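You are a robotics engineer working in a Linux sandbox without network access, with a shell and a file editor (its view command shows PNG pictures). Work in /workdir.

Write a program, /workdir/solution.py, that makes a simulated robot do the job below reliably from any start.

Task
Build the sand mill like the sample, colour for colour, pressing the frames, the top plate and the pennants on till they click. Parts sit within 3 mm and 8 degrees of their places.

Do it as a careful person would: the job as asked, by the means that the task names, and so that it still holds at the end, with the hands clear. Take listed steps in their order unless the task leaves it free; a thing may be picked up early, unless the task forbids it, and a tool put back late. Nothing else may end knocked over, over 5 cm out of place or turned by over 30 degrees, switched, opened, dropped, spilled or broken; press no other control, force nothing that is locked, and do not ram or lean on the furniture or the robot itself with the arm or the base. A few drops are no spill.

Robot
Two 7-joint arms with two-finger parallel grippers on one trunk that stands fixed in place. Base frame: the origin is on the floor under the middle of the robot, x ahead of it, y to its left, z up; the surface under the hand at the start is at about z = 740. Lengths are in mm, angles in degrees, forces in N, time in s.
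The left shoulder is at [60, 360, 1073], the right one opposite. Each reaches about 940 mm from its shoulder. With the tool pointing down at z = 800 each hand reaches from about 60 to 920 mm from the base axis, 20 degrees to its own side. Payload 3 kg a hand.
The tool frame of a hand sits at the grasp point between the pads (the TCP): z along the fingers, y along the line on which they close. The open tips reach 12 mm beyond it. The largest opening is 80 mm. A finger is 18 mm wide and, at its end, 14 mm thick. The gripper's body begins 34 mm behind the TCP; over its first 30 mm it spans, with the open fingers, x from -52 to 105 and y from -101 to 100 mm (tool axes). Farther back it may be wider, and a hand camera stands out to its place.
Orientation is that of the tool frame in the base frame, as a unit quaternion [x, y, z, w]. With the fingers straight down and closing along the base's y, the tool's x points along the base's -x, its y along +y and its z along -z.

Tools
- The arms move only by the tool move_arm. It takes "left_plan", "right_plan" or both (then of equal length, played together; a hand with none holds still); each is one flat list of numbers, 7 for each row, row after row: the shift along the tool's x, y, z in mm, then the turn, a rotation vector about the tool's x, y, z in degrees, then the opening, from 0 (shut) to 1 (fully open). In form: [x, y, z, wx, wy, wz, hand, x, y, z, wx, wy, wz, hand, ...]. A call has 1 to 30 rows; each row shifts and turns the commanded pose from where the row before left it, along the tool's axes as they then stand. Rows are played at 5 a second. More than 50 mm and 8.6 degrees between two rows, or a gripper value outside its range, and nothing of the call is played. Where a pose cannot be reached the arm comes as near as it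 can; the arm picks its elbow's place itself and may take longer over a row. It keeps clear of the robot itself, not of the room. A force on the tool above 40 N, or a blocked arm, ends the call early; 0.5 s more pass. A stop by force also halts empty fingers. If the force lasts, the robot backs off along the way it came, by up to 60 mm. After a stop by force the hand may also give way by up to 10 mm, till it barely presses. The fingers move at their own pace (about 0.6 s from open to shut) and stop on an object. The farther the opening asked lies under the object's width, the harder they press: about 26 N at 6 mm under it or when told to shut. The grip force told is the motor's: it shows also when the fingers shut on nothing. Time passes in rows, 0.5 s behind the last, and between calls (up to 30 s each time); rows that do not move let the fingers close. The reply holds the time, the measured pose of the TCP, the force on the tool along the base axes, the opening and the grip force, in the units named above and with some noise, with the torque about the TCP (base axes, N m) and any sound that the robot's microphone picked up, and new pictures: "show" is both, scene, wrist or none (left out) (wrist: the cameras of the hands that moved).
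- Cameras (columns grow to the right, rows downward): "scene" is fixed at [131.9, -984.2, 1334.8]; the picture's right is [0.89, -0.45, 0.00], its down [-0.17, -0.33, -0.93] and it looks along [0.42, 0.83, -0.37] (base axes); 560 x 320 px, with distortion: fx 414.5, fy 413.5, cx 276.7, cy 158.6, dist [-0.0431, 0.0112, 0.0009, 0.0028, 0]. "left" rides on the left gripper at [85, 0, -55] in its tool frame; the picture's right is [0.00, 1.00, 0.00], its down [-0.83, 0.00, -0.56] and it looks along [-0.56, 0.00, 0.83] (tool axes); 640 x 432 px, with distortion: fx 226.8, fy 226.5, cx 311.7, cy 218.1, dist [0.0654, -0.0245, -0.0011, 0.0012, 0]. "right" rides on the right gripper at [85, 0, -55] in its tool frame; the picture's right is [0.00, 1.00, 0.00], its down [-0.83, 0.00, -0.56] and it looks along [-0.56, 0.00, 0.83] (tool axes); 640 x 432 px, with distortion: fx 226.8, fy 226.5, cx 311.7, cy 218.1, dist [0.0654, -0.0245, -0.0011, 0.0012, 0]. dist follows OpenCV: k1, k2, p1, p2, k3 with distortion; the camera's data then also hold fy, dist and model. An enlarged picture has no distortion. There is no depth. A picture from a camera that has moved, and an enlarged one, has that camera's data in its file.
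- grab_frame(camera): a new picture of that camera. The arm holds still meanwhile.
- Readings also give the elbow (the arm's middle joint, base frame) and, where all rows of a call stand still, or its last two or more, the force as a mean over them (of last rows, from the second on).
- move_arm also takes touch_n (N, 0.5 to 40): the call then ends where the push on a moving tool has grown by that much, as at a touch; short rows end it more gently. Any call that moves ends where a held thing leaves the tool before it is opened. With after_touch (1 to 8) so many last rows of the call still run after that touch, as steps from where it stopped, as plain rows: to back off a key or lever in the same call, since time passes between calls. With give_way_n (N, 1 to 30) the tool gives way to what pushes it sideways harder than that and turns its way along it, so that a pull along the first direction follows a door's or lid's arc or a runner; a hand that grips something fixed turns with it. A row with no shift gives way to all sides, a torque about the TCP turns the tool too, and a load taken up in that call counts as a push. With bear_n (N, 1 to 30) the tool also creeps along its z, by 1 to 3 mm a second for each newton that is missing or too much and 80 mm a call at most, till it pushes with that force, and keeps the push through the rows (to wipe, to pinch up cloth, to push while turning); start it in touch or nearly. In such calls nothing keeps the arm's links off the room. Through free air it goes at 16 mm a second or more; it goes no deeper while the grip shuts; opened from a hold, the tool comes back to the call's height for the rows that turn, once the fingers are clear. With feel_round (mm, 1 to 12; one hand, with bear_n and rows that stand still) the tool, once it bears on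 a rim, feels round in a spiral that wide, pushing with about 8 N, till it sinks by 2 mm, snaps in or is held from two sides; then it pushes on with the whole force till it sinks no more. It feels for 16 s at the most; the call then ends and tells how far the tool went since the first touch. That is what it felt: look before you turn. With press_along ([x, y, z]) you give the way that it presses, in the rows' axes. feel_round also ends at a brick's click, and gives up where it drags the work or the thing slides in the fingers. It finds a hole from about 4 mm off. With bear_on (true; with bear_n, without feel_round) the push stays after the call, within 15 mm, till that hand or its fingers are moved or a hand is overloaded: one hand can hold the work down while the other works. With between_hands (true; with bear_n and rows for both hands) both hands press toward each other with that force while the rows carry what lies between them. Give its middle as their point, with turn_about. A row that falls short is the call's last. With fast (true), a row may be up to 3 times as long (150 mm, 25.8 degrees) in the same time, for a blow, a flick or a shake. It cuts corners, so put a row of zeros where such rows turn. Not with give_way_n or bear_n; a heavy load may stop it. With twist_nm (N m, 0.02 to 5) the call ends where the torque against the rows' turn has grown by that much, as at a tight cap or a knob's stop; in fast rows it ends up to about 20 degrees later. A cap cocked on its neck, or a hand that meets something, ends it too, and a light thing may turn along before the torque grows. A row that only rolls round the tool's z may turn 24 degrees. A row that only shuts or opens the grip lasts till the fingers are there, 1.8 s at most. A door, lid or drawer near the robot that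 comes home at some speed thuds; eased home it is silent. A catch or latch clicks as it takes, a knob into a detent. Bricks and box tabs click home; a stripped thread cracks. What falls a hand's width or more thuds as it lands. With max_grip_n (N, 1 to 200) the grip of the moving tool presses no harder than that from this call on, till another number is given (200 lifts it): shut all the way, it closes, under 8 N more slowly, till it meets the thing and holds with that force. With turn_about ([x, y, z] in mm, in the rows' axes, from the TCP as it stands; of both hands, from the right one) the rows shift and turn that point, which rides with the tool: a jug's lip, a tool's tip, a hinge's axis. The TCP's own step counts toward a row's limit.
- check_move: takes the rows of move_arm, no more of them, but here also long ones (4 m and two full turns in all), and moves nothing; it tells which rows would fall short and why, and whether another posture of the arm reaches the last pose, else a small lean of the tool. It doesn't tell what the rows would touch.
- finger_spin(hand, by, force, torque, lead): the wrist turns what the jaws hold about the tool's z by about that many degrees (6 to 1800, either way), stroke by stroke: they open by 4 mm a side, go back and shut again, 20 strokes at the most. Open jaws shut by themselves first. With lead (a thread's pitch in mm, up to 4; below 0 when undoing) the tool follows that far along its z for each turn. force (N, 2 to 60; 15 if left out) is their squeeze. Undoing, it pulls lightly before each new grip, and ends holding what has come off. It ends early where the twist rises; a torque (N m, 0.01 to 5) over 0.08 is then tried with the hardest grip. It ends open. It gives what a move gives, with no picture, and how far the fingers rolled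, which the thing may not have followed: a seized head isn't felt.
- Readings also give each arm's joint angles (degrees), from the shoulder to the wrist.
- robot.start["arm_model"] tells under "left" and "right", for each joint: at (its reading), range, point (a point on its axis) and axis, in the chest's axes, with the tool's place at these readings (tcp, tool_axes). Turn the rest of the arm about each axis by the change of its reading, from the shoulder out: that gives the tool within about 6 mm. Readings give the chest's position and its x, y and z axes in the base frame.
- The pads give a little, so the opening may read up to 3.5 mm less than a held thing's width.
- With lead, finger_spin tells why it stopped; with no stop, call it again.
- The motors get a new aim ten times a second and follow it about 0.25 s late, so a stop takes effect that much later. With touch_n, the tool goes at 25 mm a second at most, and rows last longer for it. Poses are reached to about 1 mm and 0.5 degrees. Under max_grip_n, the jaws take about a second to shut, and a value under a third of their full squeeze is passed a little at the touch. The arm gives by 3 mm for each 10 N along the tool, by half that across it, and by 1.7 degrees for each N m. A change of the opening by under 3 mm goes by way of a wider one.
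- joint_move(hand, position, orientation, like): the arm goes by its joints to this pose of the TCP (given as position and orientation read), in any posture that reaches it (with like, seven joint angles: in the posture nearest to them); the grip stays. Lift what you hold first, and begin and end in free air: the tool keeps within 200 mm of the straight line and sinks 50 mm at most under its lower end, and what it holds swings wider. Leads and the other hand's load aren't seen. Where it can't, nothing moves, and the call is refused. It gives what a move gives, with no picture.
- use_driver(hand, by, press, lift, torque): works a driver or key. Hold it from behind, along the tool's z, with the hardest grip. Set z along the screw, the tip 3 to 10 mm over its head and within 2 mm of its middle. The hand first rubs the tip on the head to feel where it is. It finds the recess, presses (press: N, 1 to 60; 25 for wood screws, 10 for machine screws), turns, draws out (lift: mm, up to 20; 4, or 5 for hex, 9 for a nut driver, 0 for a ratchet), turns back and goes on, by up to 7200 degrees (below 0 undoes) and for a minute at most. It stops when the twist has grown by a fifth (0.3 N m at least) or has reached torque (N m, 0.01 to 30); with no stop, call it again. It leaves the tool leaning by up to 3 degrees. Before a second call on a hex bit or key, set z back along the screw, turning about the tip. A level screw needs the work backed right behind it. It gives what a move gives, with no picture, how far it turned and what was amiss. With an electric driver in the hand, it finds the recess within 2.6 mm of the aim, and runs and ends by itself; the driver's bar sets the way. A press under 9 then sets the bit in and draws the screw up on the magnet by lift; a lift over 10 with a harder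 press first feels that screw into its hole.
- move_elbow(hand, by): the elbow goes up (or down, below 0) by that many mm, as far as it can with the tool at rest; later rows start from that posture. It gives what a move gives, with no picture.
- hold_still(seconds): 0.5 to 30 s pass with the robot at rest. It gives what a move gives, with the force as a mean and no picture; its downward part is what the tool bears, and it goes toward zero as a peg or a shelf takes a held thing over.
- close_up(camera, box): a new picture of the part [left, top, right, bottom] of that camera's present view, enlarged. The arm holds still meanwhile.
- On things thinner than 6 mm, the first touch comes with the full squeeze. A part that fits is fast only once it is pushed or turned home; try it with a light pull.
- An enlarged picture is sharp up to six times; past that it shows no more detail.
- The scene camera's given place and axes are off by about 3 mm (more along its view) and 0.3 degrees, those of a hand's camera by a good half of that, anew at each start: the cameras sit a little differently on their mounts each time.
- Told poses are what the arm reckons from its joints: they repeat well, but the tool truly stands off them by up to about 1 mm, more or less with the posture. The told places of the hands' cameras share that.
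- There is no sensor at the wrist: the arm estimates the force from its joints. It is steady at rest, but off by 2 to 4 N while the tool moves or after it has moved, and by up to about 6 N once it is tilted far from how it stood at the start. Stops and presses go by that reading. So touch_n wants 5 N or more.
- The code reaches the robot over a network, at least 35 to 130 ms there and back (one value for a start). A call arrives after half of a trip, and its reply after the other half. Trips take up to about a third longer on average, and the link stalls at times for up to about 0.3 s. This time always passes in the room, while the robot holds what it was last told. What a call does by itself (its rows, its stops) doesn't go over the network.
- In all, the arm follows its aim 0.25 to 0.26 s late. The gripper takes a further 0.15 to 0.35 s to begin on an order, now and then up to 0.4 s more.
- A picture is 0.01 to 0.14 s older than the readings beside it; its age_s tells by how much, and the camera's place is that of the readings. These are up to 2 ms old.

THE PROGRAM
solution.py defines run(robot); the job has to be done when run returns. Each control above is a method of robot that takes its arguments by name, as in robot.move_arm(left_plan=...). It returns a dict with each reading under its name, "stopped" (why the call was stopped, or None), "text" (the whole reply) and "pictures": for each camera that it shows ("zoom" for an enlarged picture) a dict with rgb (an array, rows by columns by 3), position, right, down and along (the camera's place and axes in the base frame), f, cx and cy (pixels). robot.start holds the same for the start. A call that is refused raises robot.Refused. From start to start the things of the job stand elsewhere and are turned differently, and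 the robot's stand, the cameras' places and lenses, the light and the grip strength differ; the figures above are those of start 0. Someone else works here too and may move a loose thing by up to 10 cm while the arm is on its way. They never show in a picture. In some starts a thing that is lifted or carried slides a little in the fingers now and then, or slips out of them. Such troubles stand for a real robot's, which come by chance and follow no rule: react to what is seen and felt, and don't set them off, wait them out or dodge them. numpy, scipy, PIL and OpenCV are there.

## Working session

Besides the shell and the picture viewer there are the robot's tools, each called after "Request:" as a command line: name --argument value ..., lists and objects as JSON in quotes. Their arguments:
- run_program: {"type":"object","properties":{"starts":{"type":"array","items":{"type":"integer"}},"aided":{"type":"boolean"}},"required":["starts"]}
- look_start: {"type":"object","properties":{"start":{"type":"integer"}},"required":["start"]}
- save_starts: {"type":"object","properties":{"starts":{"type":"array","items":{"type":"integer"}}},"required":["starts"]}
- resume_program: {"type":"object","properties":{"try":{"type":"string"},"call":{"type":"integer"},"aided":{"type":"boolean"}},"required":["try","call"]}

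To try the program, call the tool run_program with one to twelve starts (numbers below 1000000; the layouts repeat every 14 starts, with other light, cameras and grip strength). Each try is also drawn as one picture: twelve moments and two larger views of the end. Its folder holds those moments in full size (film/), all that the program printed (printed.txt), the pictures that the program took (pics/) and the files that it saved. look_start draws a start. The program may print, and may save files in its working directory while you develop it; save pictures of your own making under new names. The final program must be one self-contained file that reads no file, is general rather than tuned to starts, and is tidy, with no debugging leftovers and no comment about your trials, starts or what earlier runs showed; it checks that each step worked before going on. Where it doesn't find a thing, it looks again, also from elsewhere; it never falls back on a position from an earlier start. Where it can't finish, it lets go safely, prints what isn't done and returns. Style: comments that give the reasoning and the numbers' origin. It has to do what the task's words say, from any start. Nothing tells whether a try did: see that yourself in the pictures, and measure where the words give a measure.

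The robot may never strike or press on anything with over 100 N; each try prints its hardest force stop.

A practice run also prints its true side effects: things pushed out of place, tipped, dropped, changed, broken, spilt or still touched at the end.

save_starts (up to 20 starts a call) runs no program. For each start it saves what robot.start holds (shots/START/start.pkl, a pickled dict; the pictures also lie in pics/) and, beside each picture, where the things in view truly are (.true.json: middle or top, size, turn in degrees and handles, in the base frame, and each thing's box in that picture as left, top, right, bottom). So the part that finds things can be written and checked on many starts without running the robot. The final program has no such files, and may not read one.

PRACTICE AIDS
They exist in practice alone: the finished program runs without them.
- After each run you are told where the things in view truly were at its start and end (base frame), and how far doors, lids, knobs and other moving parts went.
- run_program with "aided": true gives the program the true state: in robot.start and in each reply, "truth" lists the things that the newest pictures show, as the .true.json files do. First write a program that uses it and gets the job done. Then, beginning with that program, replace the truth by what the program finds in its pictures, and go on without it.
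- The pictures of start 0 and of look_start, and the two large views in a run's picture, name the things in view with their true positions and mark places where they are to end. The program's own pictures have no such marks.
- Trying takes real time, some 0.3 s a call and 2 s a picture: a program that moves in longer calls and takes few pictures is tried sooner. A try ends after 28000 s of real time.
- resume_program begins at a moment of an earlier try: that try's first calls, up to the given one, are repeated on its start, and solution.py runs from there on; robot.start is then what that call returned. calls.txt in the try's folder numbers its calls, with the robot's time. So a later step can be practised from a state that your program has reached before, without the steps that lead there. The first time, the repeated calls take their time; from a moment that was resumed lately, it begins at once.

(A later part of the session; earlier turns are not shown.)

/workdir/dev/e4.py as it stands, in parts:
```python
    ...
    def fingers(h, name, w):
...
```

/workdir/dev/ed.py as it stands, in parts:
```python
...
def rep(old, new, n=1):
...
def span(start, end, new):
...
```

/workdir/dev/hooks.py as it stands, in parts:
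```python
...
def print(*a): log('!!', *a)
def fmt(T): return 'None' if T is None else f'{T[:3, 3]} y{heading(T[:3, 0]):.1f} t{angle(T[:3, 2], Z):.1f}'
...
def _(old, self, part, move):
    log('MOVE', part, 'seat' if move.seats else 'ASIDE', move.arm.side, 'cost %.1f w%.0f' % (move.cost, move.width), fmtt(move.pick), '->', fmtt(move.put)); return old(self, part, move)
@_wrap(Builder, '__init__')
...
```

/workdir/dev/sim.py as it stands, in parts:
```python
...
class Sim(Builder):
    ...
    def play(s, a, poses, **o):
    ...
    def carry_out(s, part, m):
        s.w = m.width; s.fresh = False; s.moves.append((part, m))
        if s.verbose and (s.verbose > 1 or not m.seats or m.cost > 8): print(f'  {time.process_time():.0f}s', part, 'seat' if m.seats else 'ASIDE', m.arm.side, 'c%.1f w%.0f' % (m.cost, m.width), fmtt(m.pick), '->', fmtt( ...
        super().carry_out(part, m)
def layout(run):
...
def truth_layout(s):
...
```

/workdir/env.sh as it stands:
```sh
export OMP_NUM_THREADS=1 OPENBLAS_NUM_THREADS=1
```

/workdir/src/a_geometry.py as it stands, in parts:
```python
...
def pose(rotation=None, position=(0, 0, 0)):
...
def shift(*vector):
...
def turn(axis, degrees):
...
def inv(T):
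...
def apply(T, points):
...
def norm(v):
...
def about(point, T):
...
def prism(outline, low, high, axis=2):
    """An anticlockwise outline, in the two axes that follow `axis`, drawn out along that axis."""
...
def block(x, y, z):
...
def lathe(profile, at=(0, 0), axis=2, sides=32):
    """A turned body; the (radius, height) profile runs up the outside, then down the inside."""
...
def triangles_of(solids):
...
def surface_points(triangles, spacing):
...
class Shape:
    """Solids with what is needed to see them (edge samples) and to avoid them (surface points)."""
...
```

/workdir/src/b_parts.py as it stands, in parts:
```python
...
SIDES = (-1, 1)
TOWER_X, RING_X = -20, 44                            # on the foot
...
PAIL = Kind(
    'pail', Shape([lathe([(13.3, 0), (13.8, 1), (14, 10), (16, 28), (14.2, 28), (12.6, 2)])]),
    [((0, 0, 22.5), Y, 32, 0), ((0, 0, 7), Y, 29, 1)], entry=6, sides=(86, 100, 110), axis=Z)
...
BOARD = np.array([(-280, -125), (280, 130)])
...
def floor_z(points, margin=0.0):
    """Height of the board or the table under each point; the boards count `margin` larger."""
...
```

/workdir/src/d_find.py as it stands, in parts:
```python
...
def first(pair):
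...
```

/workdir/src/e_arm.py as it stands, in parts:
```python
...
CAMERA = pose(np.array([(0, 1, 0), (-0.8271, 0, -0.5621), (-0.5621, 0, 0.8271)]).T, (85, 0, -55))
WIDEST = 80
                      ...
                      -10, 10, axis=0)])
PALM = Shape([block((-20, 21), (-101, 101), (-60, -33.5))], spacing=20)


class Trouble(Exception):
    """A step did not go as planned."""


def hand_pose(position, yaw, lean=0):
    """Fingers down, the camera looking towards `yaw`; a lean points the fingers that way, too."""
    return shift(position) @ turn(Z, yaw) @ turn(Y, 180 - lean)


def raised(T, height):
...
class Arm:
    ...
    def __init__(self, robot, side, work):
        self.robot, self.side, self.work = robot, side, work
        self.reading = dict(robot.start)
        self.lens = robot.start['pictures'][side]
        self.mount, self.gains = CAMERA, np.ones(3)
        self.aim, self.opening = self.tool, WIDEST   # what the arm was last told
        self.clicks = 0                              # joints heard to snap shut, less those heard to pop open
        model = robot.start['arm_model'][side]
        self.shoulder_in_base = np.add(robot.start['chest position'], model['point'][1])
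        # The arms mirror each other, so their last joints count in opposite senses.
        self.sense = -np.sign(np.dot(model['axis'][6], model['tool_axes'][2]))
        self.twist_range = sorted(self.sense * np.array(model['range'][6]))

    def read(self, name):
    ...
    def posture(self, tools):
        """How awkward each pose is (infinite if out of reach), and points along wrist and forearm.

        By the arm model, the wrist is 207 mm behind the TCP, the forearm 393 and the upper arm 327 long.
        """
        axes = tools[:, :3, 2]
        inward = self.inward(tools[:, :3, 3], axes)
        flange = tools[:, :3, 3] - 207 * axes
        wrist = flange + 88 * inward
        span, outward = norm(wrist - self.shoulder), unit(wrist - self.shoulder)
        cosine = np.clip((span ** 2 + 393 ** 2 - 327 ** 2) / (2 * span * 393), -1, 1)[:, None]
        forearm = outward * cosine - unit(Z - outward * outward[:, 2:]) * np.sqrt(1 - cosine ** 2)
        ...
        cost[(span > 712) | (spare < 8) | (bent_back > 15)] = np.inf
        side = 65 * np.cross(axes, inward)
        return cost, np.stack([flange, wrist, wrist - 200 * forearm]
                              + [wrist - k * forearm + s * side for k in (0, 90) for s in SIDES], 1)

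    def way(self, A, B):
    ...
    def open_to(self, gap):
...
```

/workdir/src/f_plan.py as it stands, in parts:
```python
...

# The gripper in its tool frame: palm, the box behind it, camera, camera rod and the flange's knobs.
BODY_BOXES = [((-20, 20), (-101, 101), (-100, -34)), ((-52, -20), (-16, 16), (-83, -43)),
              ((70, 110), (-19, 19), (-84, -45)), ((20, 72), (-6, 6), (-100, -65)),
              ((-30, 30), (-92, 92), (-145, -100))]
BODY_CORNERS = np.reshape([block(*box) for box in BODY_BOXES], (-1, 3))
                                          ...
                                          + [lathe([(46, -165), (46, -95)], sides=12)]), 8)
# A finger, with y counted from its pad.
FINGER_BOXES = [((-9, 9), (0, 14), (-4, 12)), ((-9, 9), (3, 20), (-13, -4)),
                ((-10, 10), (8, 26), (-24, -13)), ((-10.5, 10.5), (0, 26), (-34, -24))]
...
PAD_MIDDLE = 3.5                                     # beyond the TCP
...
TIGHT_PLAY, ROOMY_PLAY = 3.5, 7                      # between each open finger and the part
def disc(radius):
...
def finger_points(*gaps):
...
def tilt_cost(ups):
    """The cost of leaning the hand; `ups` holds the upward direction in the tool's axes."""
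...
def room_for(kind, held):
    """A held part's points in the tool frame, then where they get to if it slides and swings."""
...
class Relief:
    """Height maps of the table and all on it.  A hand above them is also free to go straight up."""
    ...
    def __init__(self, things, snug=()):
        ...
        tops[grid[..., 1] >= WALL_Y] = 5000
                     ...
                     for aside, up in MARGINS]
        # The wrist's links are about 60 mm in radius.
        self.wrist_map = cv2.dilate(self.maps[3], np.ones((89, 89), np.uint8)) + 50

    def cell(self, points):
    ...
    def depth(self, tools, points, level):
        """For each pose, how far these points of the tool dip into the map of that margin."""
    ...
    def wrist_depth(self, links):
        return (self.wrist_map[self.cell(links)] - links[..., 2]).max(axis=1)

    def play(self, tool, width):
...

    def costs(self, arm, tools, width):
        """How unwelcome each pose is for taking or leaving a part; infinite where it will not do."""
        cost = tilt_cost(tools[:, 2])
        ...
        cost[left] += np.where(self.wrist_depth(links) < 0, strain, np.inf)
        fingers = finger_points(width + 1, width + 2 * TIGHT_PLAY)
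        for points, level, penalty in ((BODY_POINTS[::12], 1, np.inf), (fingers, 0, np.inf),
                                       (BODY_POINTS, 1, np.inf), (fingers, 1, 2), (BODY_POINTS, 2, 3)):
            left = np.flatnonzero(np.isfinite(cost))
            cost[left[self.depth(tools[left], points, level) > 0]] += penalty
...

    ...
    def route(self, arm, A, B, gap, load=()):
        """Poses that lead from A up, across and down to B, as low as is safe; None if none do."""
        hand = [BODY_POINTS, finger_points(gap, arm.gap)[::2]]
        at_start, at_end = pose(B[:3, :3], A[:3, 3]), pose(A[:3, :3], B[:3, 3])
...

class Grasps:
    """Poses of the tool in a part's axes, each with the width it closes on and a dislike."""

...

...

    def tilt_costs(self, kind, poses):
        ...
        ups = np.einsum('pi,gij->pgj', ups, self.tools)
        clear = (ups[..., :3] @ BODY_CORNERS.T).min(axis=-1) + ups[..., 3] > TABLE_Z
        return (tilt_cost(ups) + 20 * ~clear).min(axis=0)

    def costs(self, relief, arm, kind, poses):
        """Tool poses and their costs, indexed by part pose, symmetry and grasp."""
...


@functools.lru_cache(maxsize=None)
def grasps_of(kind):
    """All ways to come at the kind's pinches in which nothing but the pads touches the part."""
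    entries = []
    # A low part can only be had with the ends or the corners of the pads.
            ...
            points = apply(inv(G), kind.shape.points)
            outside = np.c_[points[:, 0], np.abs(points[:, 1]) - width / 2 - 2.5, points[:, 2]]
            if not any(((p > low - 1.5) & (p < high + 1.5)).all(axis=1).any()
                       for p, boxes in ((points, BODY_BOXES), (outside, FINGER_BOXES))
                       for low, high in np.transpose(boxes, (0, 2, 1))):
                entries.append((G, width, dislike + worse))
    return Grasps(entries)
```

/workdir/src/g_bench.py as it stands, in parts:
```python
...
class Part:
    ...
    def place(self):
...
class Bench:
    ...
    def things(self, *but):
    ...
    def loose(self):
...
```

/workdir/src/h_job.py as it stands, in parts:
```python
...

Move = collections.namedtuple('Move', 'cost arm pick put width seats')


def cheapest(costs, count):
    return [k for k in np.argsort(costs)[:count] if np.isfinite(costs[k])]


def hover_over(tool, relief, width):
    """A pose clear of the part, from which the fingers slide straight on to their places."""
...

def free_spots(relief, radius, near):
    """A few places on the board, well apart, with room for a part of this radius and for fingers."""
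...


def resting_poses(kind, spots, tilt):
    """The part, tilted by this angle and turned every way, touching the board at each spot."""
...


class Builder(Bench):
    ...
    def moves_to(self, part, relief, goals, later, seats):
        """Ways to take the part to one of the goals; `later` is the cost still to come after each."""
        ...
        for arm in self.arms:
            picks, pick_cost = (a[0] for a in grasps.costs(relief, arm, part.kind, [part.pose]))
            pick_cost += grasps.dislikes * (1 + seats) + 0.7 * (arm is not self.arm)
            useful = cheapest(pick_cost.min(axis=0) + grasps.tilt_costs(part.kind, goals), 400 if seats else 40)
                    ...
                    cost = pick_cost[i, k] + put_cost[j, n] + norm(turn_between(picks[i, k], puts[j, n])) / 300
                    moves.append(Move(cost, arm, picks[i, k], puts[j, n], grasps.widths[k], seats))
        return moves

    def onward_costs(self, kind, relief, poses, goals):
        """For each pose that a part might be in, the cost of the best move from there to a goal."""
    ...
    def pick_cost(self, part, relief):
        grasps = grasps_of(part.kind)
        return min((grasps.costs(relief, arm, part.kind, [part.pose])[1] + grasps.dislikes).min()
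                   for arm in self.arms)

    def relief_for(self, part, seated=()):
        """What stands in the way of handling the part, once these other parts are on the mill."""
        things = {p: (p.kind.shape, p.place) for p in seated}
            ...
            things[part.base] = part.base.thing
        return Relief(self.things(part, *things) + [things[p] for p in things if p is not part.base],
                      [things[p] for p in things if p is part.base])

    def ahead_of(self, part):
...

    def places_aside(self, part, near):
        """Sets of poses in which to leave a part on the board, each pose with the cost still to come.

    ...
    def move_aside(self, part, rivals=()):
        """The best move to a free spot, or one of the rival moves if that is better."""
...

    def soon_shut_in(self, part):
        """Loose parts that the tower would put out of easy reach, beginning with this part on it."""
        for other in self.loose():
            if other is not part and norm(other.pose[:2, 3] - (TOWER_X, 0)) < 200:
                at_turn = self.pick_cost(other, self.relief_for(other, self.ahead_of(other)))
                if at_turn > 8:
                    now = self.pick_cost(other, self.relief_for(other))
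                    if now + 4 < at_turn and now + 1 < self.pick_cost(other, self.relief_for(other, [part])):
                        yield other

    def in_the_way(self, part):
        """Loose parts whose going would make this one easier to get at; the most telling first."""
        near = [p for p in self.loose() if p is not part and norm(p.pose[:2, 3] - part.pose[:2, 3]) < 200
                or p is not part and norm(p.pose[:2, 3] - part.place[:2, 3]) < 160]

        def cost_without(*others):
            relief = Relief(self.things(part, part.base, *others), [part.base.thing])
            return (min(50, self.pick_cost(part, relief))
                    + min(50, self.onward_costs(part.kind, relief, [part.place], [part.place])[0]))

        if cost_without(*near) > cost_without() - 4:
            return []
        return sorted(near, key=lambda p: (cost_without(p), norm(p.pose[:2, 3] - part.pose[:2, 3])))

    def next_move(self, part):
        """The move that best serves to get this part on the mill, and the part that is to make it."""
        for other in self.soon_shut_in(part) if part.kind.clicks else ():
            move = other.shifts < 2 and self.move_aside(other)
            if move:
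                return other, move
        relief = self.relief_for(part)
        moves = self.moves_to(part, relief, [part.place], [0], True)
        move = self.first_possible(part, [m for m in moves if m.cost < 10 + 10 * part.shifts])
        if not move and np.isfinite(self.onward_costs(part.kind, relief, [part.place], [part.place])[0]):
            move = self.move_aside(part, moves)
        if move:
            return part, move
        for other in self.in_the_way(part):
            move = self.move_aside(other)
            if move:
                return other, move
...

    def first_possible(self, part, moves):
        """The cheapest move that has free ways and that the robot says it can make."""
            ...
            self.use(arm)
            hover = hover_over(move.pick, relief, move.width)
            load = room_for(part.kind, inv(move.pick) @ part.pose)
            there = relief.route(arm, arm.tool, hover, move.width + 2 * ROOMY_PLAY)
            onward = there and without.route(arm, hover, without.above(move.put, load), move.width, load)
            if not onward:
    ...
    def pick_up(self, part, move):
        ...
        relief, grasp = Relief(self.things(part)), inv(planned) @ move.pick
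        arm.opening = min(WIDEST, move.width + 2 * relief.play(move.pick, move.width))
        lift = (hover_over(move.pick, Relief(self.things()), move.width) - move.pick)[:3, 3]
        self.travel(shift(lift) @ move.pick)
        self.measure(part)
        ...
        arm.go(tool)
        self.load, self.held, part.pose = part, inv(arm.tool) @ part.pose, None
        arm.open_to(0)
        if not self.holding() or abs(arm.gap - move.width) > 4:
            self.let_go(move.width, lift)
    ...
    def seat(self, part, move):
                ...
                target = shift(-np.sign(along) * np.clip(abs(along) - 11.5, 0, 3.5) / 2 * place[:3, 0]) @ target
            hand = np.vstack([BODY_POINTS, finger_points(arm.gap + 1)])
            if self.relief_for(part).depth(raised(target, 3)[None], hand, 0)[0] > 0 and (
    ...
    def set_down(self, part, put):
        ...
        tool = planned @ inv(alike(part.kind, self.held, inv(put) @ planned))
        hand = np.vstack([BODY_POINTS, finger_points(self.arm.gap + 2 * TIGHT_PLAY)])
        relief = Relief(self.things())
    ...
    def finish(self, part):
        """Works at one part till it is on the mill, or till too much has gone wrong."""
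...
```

View /tmp/show.png

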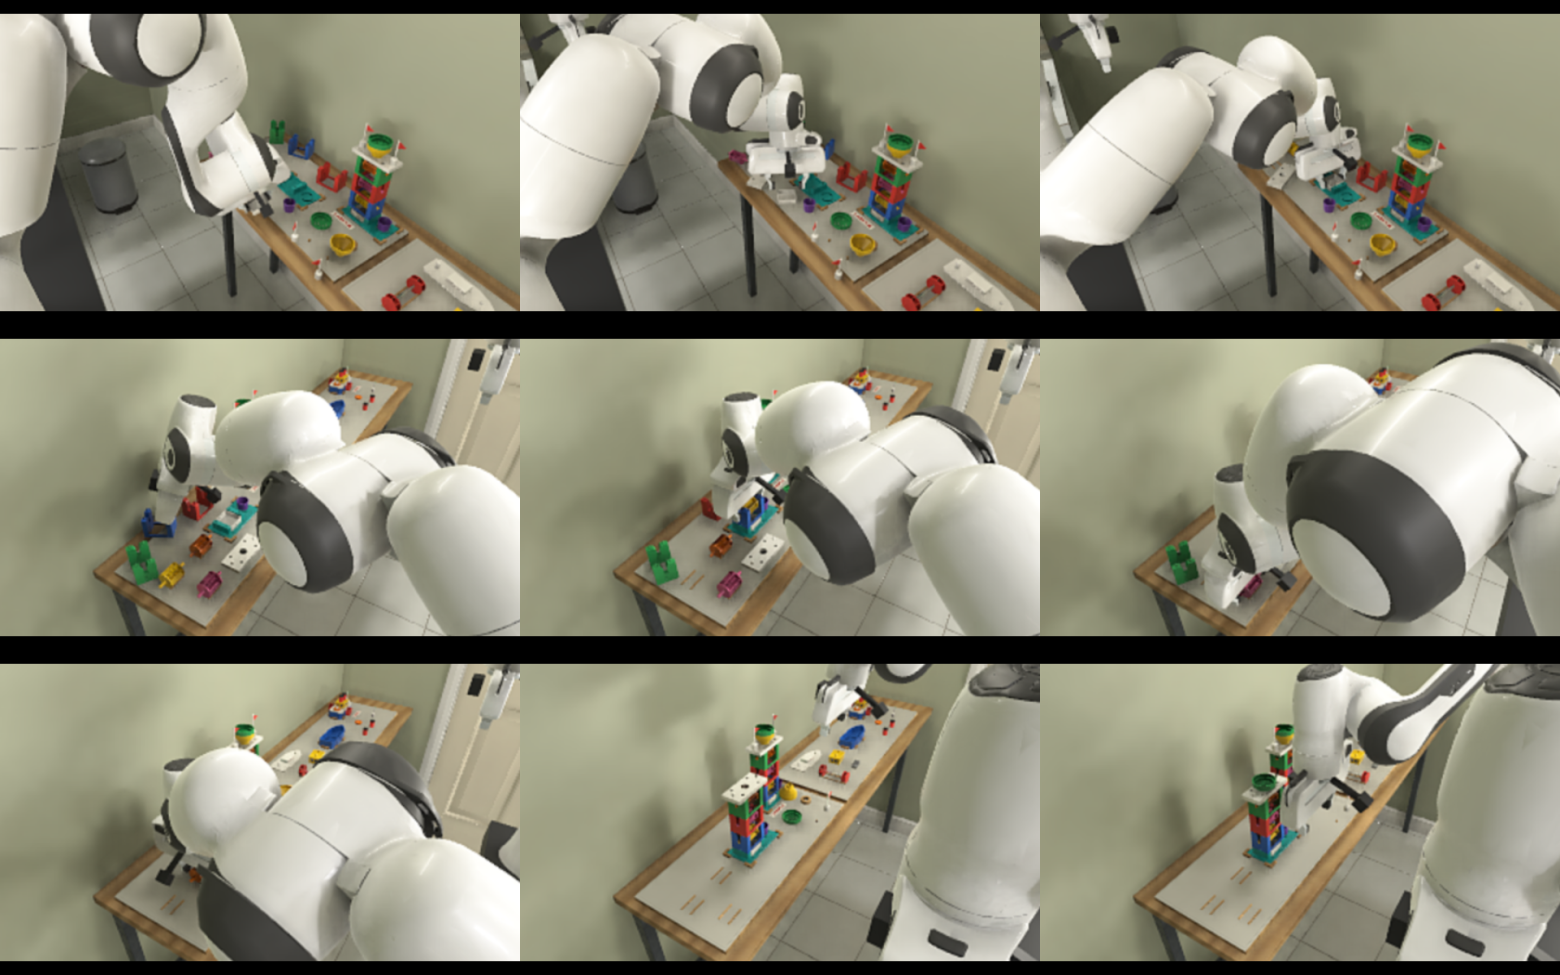

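```bash
cd /workdir && . ./env.sh && cp -r src /tmp/src_bak1 && python3 - <<'E'
exec(open('dev/ed.py').read())
# --- hand model moves to e_arm
span("# The gripper in its tool frame: palm, the box behind it", "# A finger, with y counted from its pad.", "")
rep('''PALM = Shape([block((-20, 21), (-101, 101), (-60, -33.5))], spacing=20)
''','''PALM = Shape([block((-20, 21), (-101, 101), (-60, -33.5))], spacing=20)
# The left gripper in its tool frame, as measured with the other hand's camera: palm, the box behind
# it, camera, camera rod, knob, cable and wrist.  The right gripper is its mirror image.
BODY = [np.array([[(18, -102, z), (middle, 0, z), (end, 99, z), (-end, 99, z), (-middle, 0, z), (-18, -102, z)]
                  for z, middle, end in ((-100, 31, 27), (-34, 19, 18))]),
        block((-52, -20), (-16, 16), (-83, -43)), apply(CAMERA, block((-13, 13), (-13, 13), (-24, 0))),
        prism([(-102, 28), (-92, 28), (-69, 84), (-80, 84)], -5, 5, axis=1),
        block((-35, 35), (0, 89), (-143, -102)), block((-6, 6), (-104, 0), (-126, -82)),
        lathe([(45, -165), (45, -95)], sides=12)]
BODY_POINTS = surface_points(triangles_of(BODY), 8)
''')
rep('''        self.mount, self.gains = CAMERA, np.ones(3)
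''','''        self.mount, self.gains = CAMERA, np.ones(3)
        self.mirror = 1 if side == 'left' else -1
        self.body = BODY_POINTS * (1, self.mirror, 1)
''')
rep('''        side = 65 * np.cross(axes, inward)
        return cost, np.stack([flange, wrist, wrist - 200 * forearm]
                              + [wrist - k * forearm + s * side for k in (0, 90) for s in SIDES], 1)
''','''        bulge = 70 * self.mirror * np.cross(inward, axes)        # the forearm holds the wrist from one side
        return cost, np.stack([flange, wrist - 200 * forearm]
                              + [wrist - k * forearm + side for k in (0, 90) for side in (0, bulge)], 1)
''')
rep('''        # The wrist's links are about 60 mm in radius.
        self.wrist_map = cv2.dilate(self.maps[3], np.ones((89, 89), np.uint8)) + 50
''','''        # The wrist's links are 44 to 55 mm in radius.  Their map has cells of 4 mm.
        self.wrist_map = cv2.dilate(self.maps[3][2::4, 2::4], disc(10)) + 50
''')
rep('''        return (self.wrist_map[self.cell(links)] - links[..., 2]).max(axis=1)
''','''        return (self.wrist_map[tuple(k // 4 for k in self.cell(links))] - links[..., 2]).max(axis=1)
''')
rep('''    def costs(self, arm, tools, width):
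''','''    def costs(self, arm, tools, width, slide=0):
''')
rep('''        fingers = finger_points(width + 1, width + 2 * TIGHT_PLAY)
        for points, level, penalty in ((BODY_POINTS[::12], 1, np.inf), (fingers, 0, np.inf),
                                       (BODY_POINTS, 1, np.inf), (fingers, 1, 2), (BODY_POINTS, 2, 3)):
''','''        fingers = finger_points(*np.linspace(width + 1, width + 2 * (TIGHT_PLAY + slide), 2 + slide // 12))
        for points, level, penalty in ((arm.body[::12], 1, np.inf), (fingers, 0, np.inf),
                                       (arm.body, 1, np.inf), (fingers, 1, 2), (arm.body, 2, 3)):
''')
rep("hand = [BODY_POINTS, finger_points(gap, arm.gap)[::2]]","hand = [arm.body, finger_points(gap, arm.gap)[::2]]")
rep("clear = (ups[..., :3] @ BODY_CORNERS.T)","clear = (ups[..., :3] @ np.hstack(BODY[:3]).reshape(-1, 3).T)")
rep('''            outside = np.c_[points[:, 0], np.abs(points[:, 1]) - width / 2 - 2.5, points[:, 2]]
            if not any(((p > low - 1.5) & (p < high + 1.5)).all(axis=1).any()
                       for p, boxes in ((points, BODY_BOXES), (outside, FINGER_BOXES))
                       for low, high in np.transpose(boxes, (0, 2, 1))):
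''','''            outside = np.c_[points[:, 0], np.abs(points[:, 1]) - width / 2 - 2.5, points[:, 2]]
            if not any(((p > low - 1.5) & (p < high + 1.5)).all(axis=1).any()
                       for p, boxes in ((points, PALM_BOXES), (outside, FINGER_BOXES))
                       for low, high in np.transpose(boxes, (0, 2, 1))):
''')
rep("# A finger, with y counted from its pad.\n","""# What a held part must keep out of: the palm, the box behind it and the camera; then a finger, with
# y counted from its pad.
PALM_BOXES = [((-20, 20), (-101, 101), (-100, -34)), ((-52, -20), (-16, 16), (-83, -43)),
              ((20, 110), (-19, 19), (-100, -47))]
""")
rep("hand = np.vstack([BODY_POINTS, finger_points(arm.gap + 1)])","hand = np.vstack([arm.body, finger_points(arm.gap + 1)])")
rep("hand = np.vstack([BODY_POINTS, finger_points(self.arm.gap + 2 * TIGHT_PLAY)])","hand = np.vstack([self.arm.body, finger_points(self.arm.gap + 2 * TIGHT_PLAY)])")
# --- off-centre picks
rep('''

@functools.lru_cache(maxsize=None)
def grasps_of(kind):''','''
    def picks(self, relief, arm, kind, T):
        """Tool poses that take a part from this pose, their costs and slides, by symmetry and grasp.

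        Where the long palm has no room over the part, the hand stands to one side by the slide, and
        the closing fingers push the part to their middle.
        """
        centred, cost = (a[0] for a in self.costs(relief, arm, kind, [T]))
        tools, slides = centred.copy(), np.zeros(cost.shape)
        points = apply(T, kind.shape.points[::len(kind.shape.points) // 150])
        sunk = max(0, relief.depth(pose()[None], points, 0)[0])
        for slide in (10, -10, 19, -19, 27, -27) if (cost + self.dislikes).min() > 10 else ():
            aside = centred @ shift(0, slide, 0)
            for width in np.unique(self.widths[self.widths + 2 * (abs(slide) + TIGHT_PLAY) <= WIDEST]):
                i, k = np.nonzero((self.widths == width) & (np.abs(centred[..., 2, 1]) < 0.15))
                other = relief.costs(arm, aside[i, k], width, abs(slide)) + 6 + abs(slide) / 5
                other += np.maximum(aside[i, k, 2, 3] - points[:, 2].min() - 16, 0) / 2    # a high push tips it
                for n in np.flatnonzero(other < cost[i, k]):
                    at = i[n], k[n]
                    x, y, z = apply(inv(centred[at]), points).T
                    in_lane = (np.abs(x) < 12) & (z < 14) & (y * np.sign(slide) > width / 2 + 3)
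                    pushed = shift(slide * centred[at][:3, 1] * (1, 1, 0))
                    if not in_lane.any() and relief.depth(pushed[None], points, 0)[0] < sunk + 1:
                        tools[at], cost[at], slides[at] = aside[at], other[n], slide
        return tools, cost, slides


@functools.lru_cache(maxsize=None)
def grasps_of(kind):''')
rep("Move = collections.namedtuple('Move', 'cost arm pick put width seats')","Move = collections.namedtuple('Move', 'cost arm pick put width seats slide', defaults=[0])")
rep("            picks, pick_cost = (a[0] for a in grasps.costs(relief, arm, part.kind, [part.pose]))\n","            picks, pick_cost, slides = grasps.picks(relief, arm, part.kind, part.pose)\n")
rep("moves.append(Move(cost, arm, picks[i, k], puts[j, n], grasps.widths[k], seats))","moves.append(Move(cost, arm, picks[i, k], puts[j, n], grasps.widths[k], seats, slides[i, k]))")
rep("return min((grasps.costs(relief, arm, part.kind, [part.pose])[1] + grasps.dislikes).min()","return min((grasps.picks(relief, arm, part.kind, part.pose)[1] + grasps.dislikes).min()")
rep('''            hover = hover_over(move.pick, relief, move.width)
            load = room_for(part.kind, inv(move.pick) @ part.pose)
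            there = relief.route(arm, arm.tool, hover, move.width + 2 * ROOMY_PLAY)
''','''            span = move.width + 2 * abs(move.slide)
            hover = hover_over(move.pick, relief, span)
            load = room_for(part.kind, shift(0, move.slide, 0) @ inv(move.pick) @ part.pose)
            there = relief.route(arm, arm.tool, hover, span + 2 * ROOMY_PLAY)
''')
rep('''        arm.opening = min(WIDEST, move.width + 2 * relief.play(move.pick, move.width))
        lift = (hover_over(move.pick, Relief(self.things()), move.width) - move.pick)[:3, 3]
''','''        span = move.width + 2 * abs(move.slide)
        arm.opening = min(WIDEST, span + 2 * relief.play(move.pick, span))
        lift = (hover_over(move.pick, Relief(self.things()), span) - move.pick)[:3, 3]
''')
rep('''        self.load, self.held, part.pose = part, inv(arm.tool) @ part.pose, None
        arm.open_to(0)
''','''        self.load, self.held, part.pose = part, shift(0, move.slide, 0) @ inv(arm.tool) @ part.pose, None
        for gap in (*np.arange(span - 8, move.width, -12), 0):
            arm.open_to(gap)
''')
span("    def soon_shut_in(self, part):","    def first_possible",'''    def soon_shut_in(self, part):
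        """Loose parts that will never again be in easy reach once this part is on the tower."""
        for other in self.loose():
            ahead = self.ahead_of(other)
            if part in ahead and norm(other.pose[:2, 3] - (TOWER_X, 0)) < 220:
                later = np.inf
                for count in range(len(ahead), ahead.index(part), -1):
                    if later > EASY and (count == len(ahead) or ahead[count].kind.clicks):
                        later = min(later, self.pick_cost(other, self.relief_for(other, ahead[:count])))
                if later > EASY and self.pick_cost(other, Relief(self.things(*self.loose()))) + 3 < later:
                    yield other

    def in_the_way(self, part):
        """Loose parts whose going would make this one easier to get at; the most telling first."""
        near = [p for p in self.loose() if p is not part and norm(p.pose[:2, 3] - part.pose[:2, 3]) < 200
                or p is not part and norm(p.pose[:2, 3] - part.place[:2, 3]) < 160]

        def cost_without(*others):
            relief = self.relief_for(part, gone=others)
            return (min(50, self.pick_cost(part, relief))
                    + min(50, self.onward_costs(part.kind, relief, [part.place], [part.place])[0]))

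        if cost_without(*near) > cost_without() - 4:
            return []
        return sorted(near, key=lambda p: (cost_without(p) - cost_without(*set(near) - {p}),
                                           norm(p.pose[:2, 3] - part.pose[:2, 3])))

    def clearing_move(self, part):
        for other in self.in_the_way(part)[:3]:
            move = other.shifts < 3 and self.move_aside(other)
            if move:
                return other, move
        return None

    def next_move(self, part):
        """The move that best serves to get this part on the mill, and the part that is to make it."""
        for other in self.soon_shut_in(part) if part.kind.clicks else ():
            if other.shifts < 2:
                move = self.move_aside(other)
                step = (other, move) if move else self.clearing_move(other)
                if step:
                    return step
        relief = self.relief_for(part)
        moves = self.moves_to(part, relief, [part.place], [0], True)
        move = self.first_possible(part, [m for m in moves if m.cost < 10 + 10 * part.shifts])
        if not move and np.isfinite(self.onward_costs(part.kind, relief, [part.place], [part.place])[0]):
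            move = self.move_aside(part, moves)
        step = (part, move) if move else self.clearing_move(part)
        if not step:
            raise Trouble('no grasp is within reach')
        return step

''')
rep('''    def relief_for(self, part, seated=()):
        """What stands in the way of handling the part, once these other parts are on the mill."""''','''    def relief_for(self, part, seated=(), gone=()):
        """What stands in the way of handling the part, once other parts are on the mill or gone."""''')
rep("return Relief(self.things(part, *things) +","return Relief(self.things(part, *things, *gone) +")
rep("\n\ndef cheapest(costs, count):","EASY = 8                             # the cost of a pose with a lean of some 50 degrees and tight margins\n\n\ndef cheapest(costs, count):")
E
cat > dev/tplan.py <<'E'
exec(open('/workdir/dev/sim.py').read())
for run in sys.argv[1:]:
    b = Sim(layout(run) if '_' in run else truth_layout(int(run))); print(run); t = time.process_time()
    for p in b.parts:
        if p.base.done: b.finish(p)
    print(' => missing', [str(p) for p in b.parts if not p.done], 'moves', len(b.moves), 'sec', b.rows // 5, 'cpu %.0f' % (time.process_time() - t), flush=True)
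E
sed -i "s/'c%.1f w%.0f' % (m.cost, m.width)/'c%.1f w%.0f s%.0f' % (m.cost, m.width, m.slide)/" dev/sim.py
sed -i "s/'cost %.1f w%.0f' % (move.cost, move.width)/'cost %.1f w%.0f s%.0f' % (move.cost, move.width, move.slide)/" dev/hooks.py
(timeout 560 python3 dev/tplan.py 1 3 5 7 9 11 13 > /tmp/a.txt 2>&1 &) ; timeout 560 python3 dev/tplan.py 0 2 4 6 8 10 12 > /tmp/b.txt 2>&1; sleep 5; cat /tmp/a.txt /tmp/b.txt | sed -E 's/ +/ /g; s/\. / /g; s/\.\]/]/g'
```

```text
1
 31s orange wheel ASIDE left c9.8 w36 s0 [-118 2 21] yaw-0 pitch20 roll0 -> [-172 89 21] yaw30 pitch20 roll0
 => missing [] moves 14 sec 259 cpu 46
3
 56s red pennant ASIDE right c35.3 w4 s19 [77 64 33] yaw152 pitch-10 roll0 -> [104 -92 33] yaw120 pitch-10 roll0
 67s red frame seat right c13.1 w70 s0 [-13 129 28] yaw-95 pitch-40 roll3 -> [-20 -17 102] yaw-90 pitch-60 roll0
 85s green sieve seat right c10.1 w54 s0 [109 -12 23] yaw30 pitch-0 roll0 -> [-23 3 237] yaw135 pitch-0 roll0
 => missing [] moves 14 sec 291 cpu 43
5
purple pail: no grasp is within reach
purple pail: no grasp is within reach
 => missing ['purple pail'] moves 12 sec 225 cpu 46
0
red frame: no grasp is within reach
red frame: no grasp is within reach
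 => missing ['red frame', 'pink wheel', 'green frame', 'orange wheel', 'white top plate', 'yellow hopper', 'green sieve', 'red pennant', 'red pennant'] moves 4 sec 71 cpu 24
2
 33s red pennant ASIDE right c36.1 w4 s-27 [71 88 34] yaw29 pitch20 roll0 -> [ 97 -86 34] yaw-75 pitch20 roll0
 => missing [] moves 14 sec 276 cpu 27
4
 58s blue frame ASIDE left c9.8 w70 s0 [-130 109 42] yaw86 pitch-0 roll0 -> [-129 62 42] yaw-90 pitch-0 roll0
 60s blue frame seat left c8.3 w70 s0 [-129 61 27] yaw90 pitch30 roll0 -> [-20 -3 69] yaw-90 pitch-60 roll0
 => missing [] moves 14 sec 256 cpu 24
6
 86s red frame seat left c13.3 w12 s0 [-34 117 38] yaw-72 pitch-34 roll-7 -> [-49 -18 108] yaw-90 pitch-50 roll0
 92s red pennant ASIDE right c13.8 w4 s0 [72 71 34] yaw-129 pitch-10 roll0 -> [108 -95 34] yaw165 pitch-10 roll0
 => missing [] moves 14 sec 267 cpu 30
8
 108s white pan ASIDE left c14.5 w50 s0 [ 29 -127 18] yaw91 pitch-8 roll-1 -> [ 30 -92 17] yaw-0 pitch-40 roll0
 111s purple pail seat right c8.9 w32 s0 [ 66 -167 6] yaw80 pitch56 roll0 -> [42 -1 30] yaw-150 pitch-30 roll0
 114s blue frame seat left c27.8 w12 s-19 [52 68 33] yaw-5 pitch20 roll0 -> [ 9 -16 57] yaw90 pitch20 roll0
 119s green sieve ASIDE left c12.0 w54 s0 [-24 89 19] yaw-120 pitch-10 roll0 -> [109 -87 19] yaw-15 pitch-10 roll0
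 129s orange wheel seat left c9.1 w36 s0 [-130 -24 21] yaw10 pitch-0 roll-15 -> [-32 0 160] yaw-0 pitch-0 roll0
 => missing [] moves 15 sec 289 cpu 36
10
 149s red pennant ASIDE left c17.1 w2 s0 [78 62 54] yaw53 pitch20 roll0 -> [104 -99 54] yaw90 pitch20 roll0
 157s red frame seat left c12.8 w12 s0 [ 8 80 47] yaw-2 pitch20 roll0 -> [ 9 -16 123] yaw90 pitch20 roll0
 => missing [] moves 14 sec 248 cpu 30
12
 188s red frame seat left c17.6 w12 s0 [-10 154 41] yaw103 pitch34 roll5 -> [-49 12 122] yaw90 pitch50 roll0
 199s orange wheel ASIDE left c10.0 w36 s0 [-149 2 21] yaw-0 pitch10 roll0 -> [-199 73 21] yaw30 pitch10 roll0
 203s red pennant ASIDE right c9.5 w4 s0 [ 97 -10 34] yaw47 pitch-0 roll0 -> [ 87 -91 34] yaw150 pitch-0 roll0
 212s red pennant ASIDE right c15.3 w4 s0 [311 -95 24] yaw123 pitch-39 roll-14 -> [111 -86 31] yaw165 pitch30 roll0
 => missing [] moves 16 sec 306 cpu 41
```

```bash
cd /workdir && . ./env.sh && sleep 60; sed -n '/^7/,$p' /tmp/a.txt | sed -E 's/ +/ /g; s/\. / /g; s/\.\]/]/g'; cat > /tmp/d.py <<'E'
exec(open('/workdir/dev/sim.py').read())
b=Sim(truth_layout(0)); p=b.parts[4]; print(p, fmt(p.pose))
print(b.pick_cost(p,Relief(b.things(*b.loose()))), b.pick_cost(p,b.relief_for(p)), b.pick_cost(p,b.relief_for(p,b.ahead_of(p))))
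b=Sim(truth_layout(5)); p=b.parts[1]; print(p, fmt(p.pose))
R=Relief(b.things(*b.loose())); g=grasps_of(PAIL)
print(b.pick_cost(p,R))
for arm in b.arms:
    res=[]
    for yaw in range(-120,-59,5):
      for pitch in range(-45,-19,5):
        for sl in (0,10,19,-10,-19):
          for dx in (0,-4.5,4.5):
           for dz in (0,-3.5):
            T=hand_pose(apply(p.pose,(0,0,22.5)),yaw,pitch)@shift(dx,sl,dz-3.5)
            d=[R.depth(T[None],arm.body,l)[0] for l in (0,1)]; c,l=arm.posture(T[None])
            res.append((d[0],d[1],R.depth(T[None],finger_points(33,39+2*abs(sl)),0)[0],R.wrist_depth(l)[0],c[0],yaw,pitch,sl,dx,dz))
    print(arm.side); print(np.array(sorted(res)[:8]))
E
python3 /tmp/d.py
```

```text
7
 150s blue frame ASIDE right c5.6 w70 s0 [-113 63 28] yaw-162 pitch-0 roll0 -> [-129 76 28] yaw150 pitch-0 roll0
 169s blue frame ASIDE right c5.2 w70 s0 [-129 76 28] yaw150 pitch-0 roll0 -> [-129 76 28] yaw150 pitch-0 roll0
 188s blue frame ASIDE right c5.2 w70 s0 [-129 76 28] yaw150 pitch-0 roll0 -> [-129 76 28] yaw150 pitch-0 roll0
 205s red pennant ASIDE left c32.5 w4 s-19 [69 82 32] yaw13 pitch20 roll0 -> [ 84 -85 32] yaw-0 pitch20 roll0
purple pail: no grasp is within reach
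purple pail: no grasp is within reach
 => missing ['purple pail'] moves 16 sec 296 cpu 107
9
 257s red pennant ASIDE right c13.0 w4 s0 [74 58 34] yaw-107 pitch-20 roll0 -> [ 94 -91 34] yaw-180 pitch-20 roll0
 260s red frame seat right c17.7 w12 s0 [ -6 133 34] yaw-89 pitch-38 roll-1 -> [-49 -18 108] yaw-90 pitch-60 roll0
 266s orange wheel ASIDE left c8.8 w36 s0 [-142 2 21] yaw-0 pitch10 roll0 -> [-193 77 21] yaw30 pitch10 roll0
 => missing [] moves 15 sec 277 cpu 33
red frame [  2. 120.   0.] y122.0 t0.0
6.357388352533808 7.303784922322891 inf
purple pail [ 67. 159. -12.] y44.0 t0.0
inf
left
[[ 180.45 4885.12   -0.45   90.18     inf  -65.    -45.    -19.      0.     -3.5 ]
 [ 181.18  193.33    2.73   93.36     inf  -65.    -45.    -19.     -4.5    -3.5 ]
 [ 181.2  4952.96    2.73  134.56     inf  -60.    -45.    -19.     -4.5    -3.5 ]
 [ 184.26 4890.78    5.21   95.84     inf  -65.    -45.    -19.     -4.5     0.  ]
 [ 191.46 4888.3    -1.51  -12.79     inf  -75.    -45.    -19.     -4.5    -3.5 ]
 [ 191.59  193.09    2.73   93.36     inf  -70.    -45.    -19.     -4.5    -3.5 ]
 [ 196.2  4888.3    -7.17  -10.28     inf  -80.    -45.    -19.     -4.5    -3.5 ]
 [ 211.75 4888.3    -2.8    -6.25     inf -100.    -45.     19.     -4.5    -3.5 ]]
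right
[[ 167.51  190.5     2.73   93.36    1.31  -70.    -45.    -19.     -4.5    -3.5 ]
 [ 167.67 4885.12   -0.45   90.18    1.97  -65.    -45.    -19.      0.     -3.5 ]
 [ 170.85  183.36    2.73   93.36    1.97  -65.    -45.    -19.     -4.5    -3.5 ]
 [ 173.33 4890.78    5.21   95.84    1.97  -65.    -45.    -19.     -4.5     0.  ]
 [ 187.41 4888.3    -7.17   -1.95    0.37  -80.    -45.    -19.     -4.5    -3.5 ]
 [ 188.2  4888.3    -1.51  -21.15    0.65  -75.    -45.    -19.     -4.5    -3.5 ]
 [ 212.62 4888.3    -2.8    -6.13    0.29 -100.    -45.     19.     -4.5    -3.5 ]
 [ 217.53 4888.3   165.9     6.36    0.27 -105.    -45.     19.     -4.5    -3.5 ]]
```

```bash
cd /workdir && . ./env.sh && python3 - <<'E'
exec(open('dev/ed.py').read())
span("    def picks(self, relief, arm, kind, T):","@functools.lru_cache(maxsize=None)",'''    def picks(self, relief, arm, kind, T):
        """Tool poses that take a part from this pose, their costs and their skews, by symmetry and grasp."""
        centred, cost = (a[0] for a in self.costs(relief, arm, kind, [T]))
        tools, skews = centred.copy(), np.zeros(cost.shape, int)
        points = apply(T, kind.shape.points[::len(kind.shape.points) // 150])
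        sunk = max(0, relief.depth(pose()[None], points, 0)[0])
        level = (np.abs(centred[..., 2, 1]) < 0.15) & np.isfinite(tilt_cost(centred[..., 2, :]))
        for number, skew in enumerate(SKEWS[1:] if (cost + self.dislikes).min() > 10 else (), 1):
            aside = centred @ skew.offset
            for width in np.unique(self.widths[self.widths + skew.wider + 2 * TIGHT_PLAY <= WIDEST]):
                i, k = np.nonzero((self.widths == width) & level)
                high = np.maximum(aside[i, k, 2, 3] - points[:, 2].min() - 16, 0)      # a high push may tip it
                other = relief.costs(arm, aside[i, k], width, skew.wider) + skew.cost + high * skew.wider / 60
                for n in np.flatnonzero(other < cost[i, k]):
                    at = i[n], k[n]
                    x, y, z = apply(inv(aside[at]), points).T
                    under_finger = (np.abs(x) < 12) & (z < 14) & (2 * np.abs(y) > width + skew.wider + 2)
                    pushed = shift((aside[at] - centred[at])[:3, 3] * (1, 1, 0))
                    if not under_finger.any() and relief.depth(pushed[None], points, 0)[0] < sunk + 1:
                        tools[at], cost[at], skews[at] = aside[at], other[n], number
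        return tools, cost, skews


''')
rep('''class Grasps:
''','''class Skew:
    """Where the long palm has no room over a part, the hand stands or leans to one side of it, opened
    wider.  The closing fingers then push the part to their middle and square it."""

    def __init__(self, slide=0, lean=0):
        self.offset = about(PAD_MIDDLE * Z, shift(0, slide, 0) @ turn(X, lean))
        self.wider = 2 * abs(slide) + abs(lean) / 3
        self.cost = 6 + abs(slide) / 5 + abs(lean) / 3


SKEWS = [Skew()] + [Skew(s * slide, s * lean) for s in SIDES
                    for slide, lean in ((10, 0), (18, 0), (27, 0), (0, 15), (10, 15), (18, 15))]


class Grasps:
''')
rep("def costs(self, arm, tools, width, slide=0):","def costs(self, arm, tools, width, wider=0):")
rep("np.linspace(width + 1, width + 2 * (TIGHT_PLAY + slide), 2 + slide // 12)","np.linspace(width + 1, width + wider + 2 * TIGHT_PLAY, 2 + int(wider / 24))")
rep("'cost arm pick put width seats slide', defaults=[0])","'cost arm pick put width seats skew', defaults=SKEWS[:1])")
rep("picks, pick_cost, slides =","picks, pick_cost, skews =")
rep("seats, slides[i, k]))","seats, SKEWS[skews[i, k]]))")
rep("span = move.width + 2 * abs(move.slide)","span = move.width + move.skew.wider",2)
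rep("shift(0, move.slide, 0) @ inv(","move.skew.offset @ inv(",2)
rep('''            there = relief.route(arm, arm.tool, hover, span + 2 * ROOMY_PLAY)
''','''            if relief.depth(hover[None], arm.body, 0)[0] > 0:
                continue
            there = relief.route(arm, arm.tool, hover, span + 2 * ROOMY_PLAY)
''')
rep("move.width, move.slide)","move.width, move.skew.wider)")
span("def free_spots(","def resting_poses",'''def free_spots(relief, radius, near, shun):
    """A few places on the board, well apart, with the most room for a part of this radius and for fingers."""
    grid = np.mgrid[tuple(slice(low + 15, high - 15, 6) for low, high in BOARD.T)].reshape(2, -1).T
    room = cv2.distanceTransform(np.uint8(relief.tops < 1), cv2.DIST_L2, 5)[relief.cell(grid)]
    inset = np.abs(grid[:, None] - BOARD).min(axis=(1, 2))
    merit = (np.minimum(room - radius, 35) + 2 * np.minimum(np.minimum(room, inset) - radius, 0)
             - 0.03 * norm(grid - near[:2]) - 0.2 * np.maximum(grid[:, 1] + 30, 0))
    for point in shun:
        merit -= np.maximum(170 - norm(grid - point[:2]), 0)
    chosen = []
    for k in np.argsort(-merit):
        if len(chosen) < 4 and merit[k] > merit.max() - 60 and all(norm(grid[k] - c) > 70 for c in chosen):
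            chosen.append(grid[k])
    return chosen


''')
span("    def places_aside(self, part, near):","    def soon_shut_in",'''    def ways_to_rest(self, part, spots):
        """Sets of poses in which to leave a part at the spots, each pose with the cost still to come.

        Upright is best.  The hand can tip a part by little more than a right angle, so one that lies
        upside down is first laid on its side, or, failing even that, just taken to where there is room.
        """
        kind, relief = part.kind, self.relief_for(part, self.ahead_of(part))
        upright = resting_poses(kind, spots, 0)
        later = np.minimum(self.onward_costs(kind, relief, upright, [part.place]), 30)
        yield upright, later + 5
        askew = resting_poses(kind, spots, 12)
        yield askew, np.full(len(askew), 20)
        better = upright
        for tilt, *others in filter(None, (kind.sides, kind.sides and (180, 168))):
            poses = resting_poses(kind, spots, tilt)
            later = np.minimum.reduce([self.onward_costs(kind, relief, poses, [part.place]),
                                       self.onward_costs(kind, relief, poses, better) + 8, [60] * len(poses)])
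            yield poses + [raised(T, 5) for T in poses], np.r_[later, later + 5]
            for other in others:
                tipping = resting_poses(kind, spots, other)
                yield tipping, np.repeat(later, len(tipping) // len(poses))
            better = poses

    def places_aside(self, part, near, shun=()):
        """Those ways to rest in which the part is wholly on the board and clear of other things."""
        shape, relief = part.kind.shape, Relief(self.things(part))
        for poses, later in self.ways_to_rest(part, free_spots(relief, shape.radius, near, shun)):
            poses = np.array(poses)
            clear = ((relief.depth(poses, shape.points[::5], 2) < 2)
                     & [floor_z(apply(T, shape.hull)).min() == 0 for T in poses])
            if clear.any():
                yield poses[clear], later[clear]

    def move_aside(self, part, rivals=(), shun=()):
        """The best move to a free spot, or one of the rival moves if that is better."""
        relief = Relief(self.things(part))
        if np.isfinite(self.pick_cost(part, relief)):
            for goals, later in self.places_aside(part, part.pose[:3, 3], shun):
                move = self.first_possible(part, self.moves_to(part, relief, goals, later, False) + list(rivals))
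                if move:
                    return move
        return self.first_possible(part, rivals)

''')
rep("move = other.shifts < 3 and self.move_aside(other)","move = other.shifts < 3 and self.move_aside(other, shun=[part.pose[:3, 3], other.pose[:3, 3]])")
E
sed -i "s/m.slide)/m.skew.wider)/" dev/sim.py
cat > dev/plan2.sh <<'E'
#!/bin/bash
# plan2.sh script "args A" "args B"
cd /workdir; . ./env.sh
timeout 570 python3 $1 $2 > /tmp/a.txt 2>&1 &
timeout 570 python3 $1 $3 > /tmp/b.txt 2>&1; wait
cat /tmp/a.txt /tmp/b.txt | sed -E 's/ +/ /g; s/\. / /g; s/\.\]/]/g; s/\[ /[/g; s/ roll-?0//g; s/ pitch-?0//g'
E
chmod +x dev/plan2.sh; dev/plan2.sh dev/tplan.py "5 7 3 11 13" "0 2 8 10"
```

```text
5
purple pail: no grasp is within reach
purple pail: no grasp is within reach
 => missing ['purple pail'] moves 12 sec 225 cpu 43
7
 59s blue frame ASIDE right c5.7 w70 s0 [-113 63 38] yaw-162 -> [-19 -80 38] yaw180
 63s purple pail ASIDE left c29.2 w32 s5 [-85 154 14] yaw90 pitch30 roll-13 -> [-128 74 26] yaw15 pitch30
 71s red pennant ASIDE left c39.8 w4 s54 [71 74 32] yaw13 pitch20 -> [73 -80 32] yaw-0 pitch20
 => missing [] moves 16 sec 299 cpu 62
3
 117s red pennant ASIDE right c31.9 w4 s36 [73 85 31] yaw-133 pitch-30 -> [88 -97 31] yaw165 pitch-30
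 129s red frame seat right c13.1 w70 s0 [-13 129 28] yaw-95 pitch-40 roll3 -> [-20 -17 102] yaw-90 pitch-60
 150s green sieve seat right c10.1 w54 s0 [109 -12 23] yaw30 -> [-23 3 237] yaw135
 => missing [] moves 14 sec 290 cpu 49
11
 171s red frame seat left c8.2 w48 s0 [-46 111 33] yaw72 pitch25 roll-6 -> [-51 0 103] yaw-0 pitch40
 182s white top plate seat left c8.2 w48 s0 [-141 -91 13] yaw-32 -> [-64 0 193] yaw-0
 194s red pennant ASIDE right c5.6 w4 s0 [247 -118 30] yaw147 -> [104 -98 30] yaw120
 => missing [] moves 14 sec 243 cpu 42
13
 206s red frame ASIDE right c16.1 w70 s0 [43 96 45] yaw-116 pitch-50 -> [96 -80 45] yaw180 pitch-50
 212s blue frame seat left c12.0 w12 s0 [-132 100 47] yaw119 pitch30 -> [-49 -17 71] yaw90 pitch30
 224s green frame seat left c8.5 w48 s0 [-200 112 34] yaw92 pitch22 roll1 -> [-51 0 155] yaw-0 pitch40
 234s green sieve seat right c8.5 w54 s0 [119 -5 15] yaw120 pitch20 -> [-19 -1 229] yaw150 pitch20
 240s red pennant ASIDE right c5.8 w4 s0 [276 -104 30] yaw98 -> [95 -89 30] yaw150
 => missing [] moves 15 sec 286 cpu 45
0
 11s red frame ASIDE left c14.6 w12 s0 [3 87 47] yaw32 pitch30 -> [52 -97 47] yaw90 pitch30
 43s red pennant ASIDE left c6.8 w4 s0 [171 -147 18] yaw-18 -> [104 -98 30] yaw-75
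 => missing [] moves 15 sec 276 cpu 48
2
 60s red pennant ASIDE right c42.9 w4 s54 [67 86 32] yaw29 pitch20 -> [87 -82 32] yaw-75 pitch20
 => missing [] moves 14 sec 275 cpu 44
8
 96s white pan ASIDE left c14.5 w50 s0 [29 -127 18] yaw91 pitch-8 roll-1 -> [31 -92 17] yaw-0 pitch-40
 100s purple pail seat right c8.9 w32 s0 [66 -167 6] yaw80 pitch56 -> [42 -1 30] yaw-150 pitch-30
 107s blue frame seat left c41.8 w12 s25 [81 73 47] yaw-5 pitch40 roll11 -> [9 13 71] yaw90 pitch40
 115s green sieve ASIDE left c12.1 w54 s0 [-24 89 19] yaw-120 pitch-10 -> [137 -33 19] yaw-60 pitch-10
 127s orange wheel seat left c9.1 w36 s0 [-130 -24 21] yaw10 roll-15 -> [-32 0 160] yaw-0
 => missing [] moves 15 sec 289 cpu 49
10
 152s red pennant ASIDE left c17.1 w2 s0 [78 62 54] yaw53 pitch20 -> [95 -99 54] yaw90 pitch20
 165s red frame seat left c12.8 w12 s0 [8 80 47] yaw-2 pitch20 -> [9 -16 123] yaw90 pitch20
 => missing [] moves 14 sec 247 cpu 45
```

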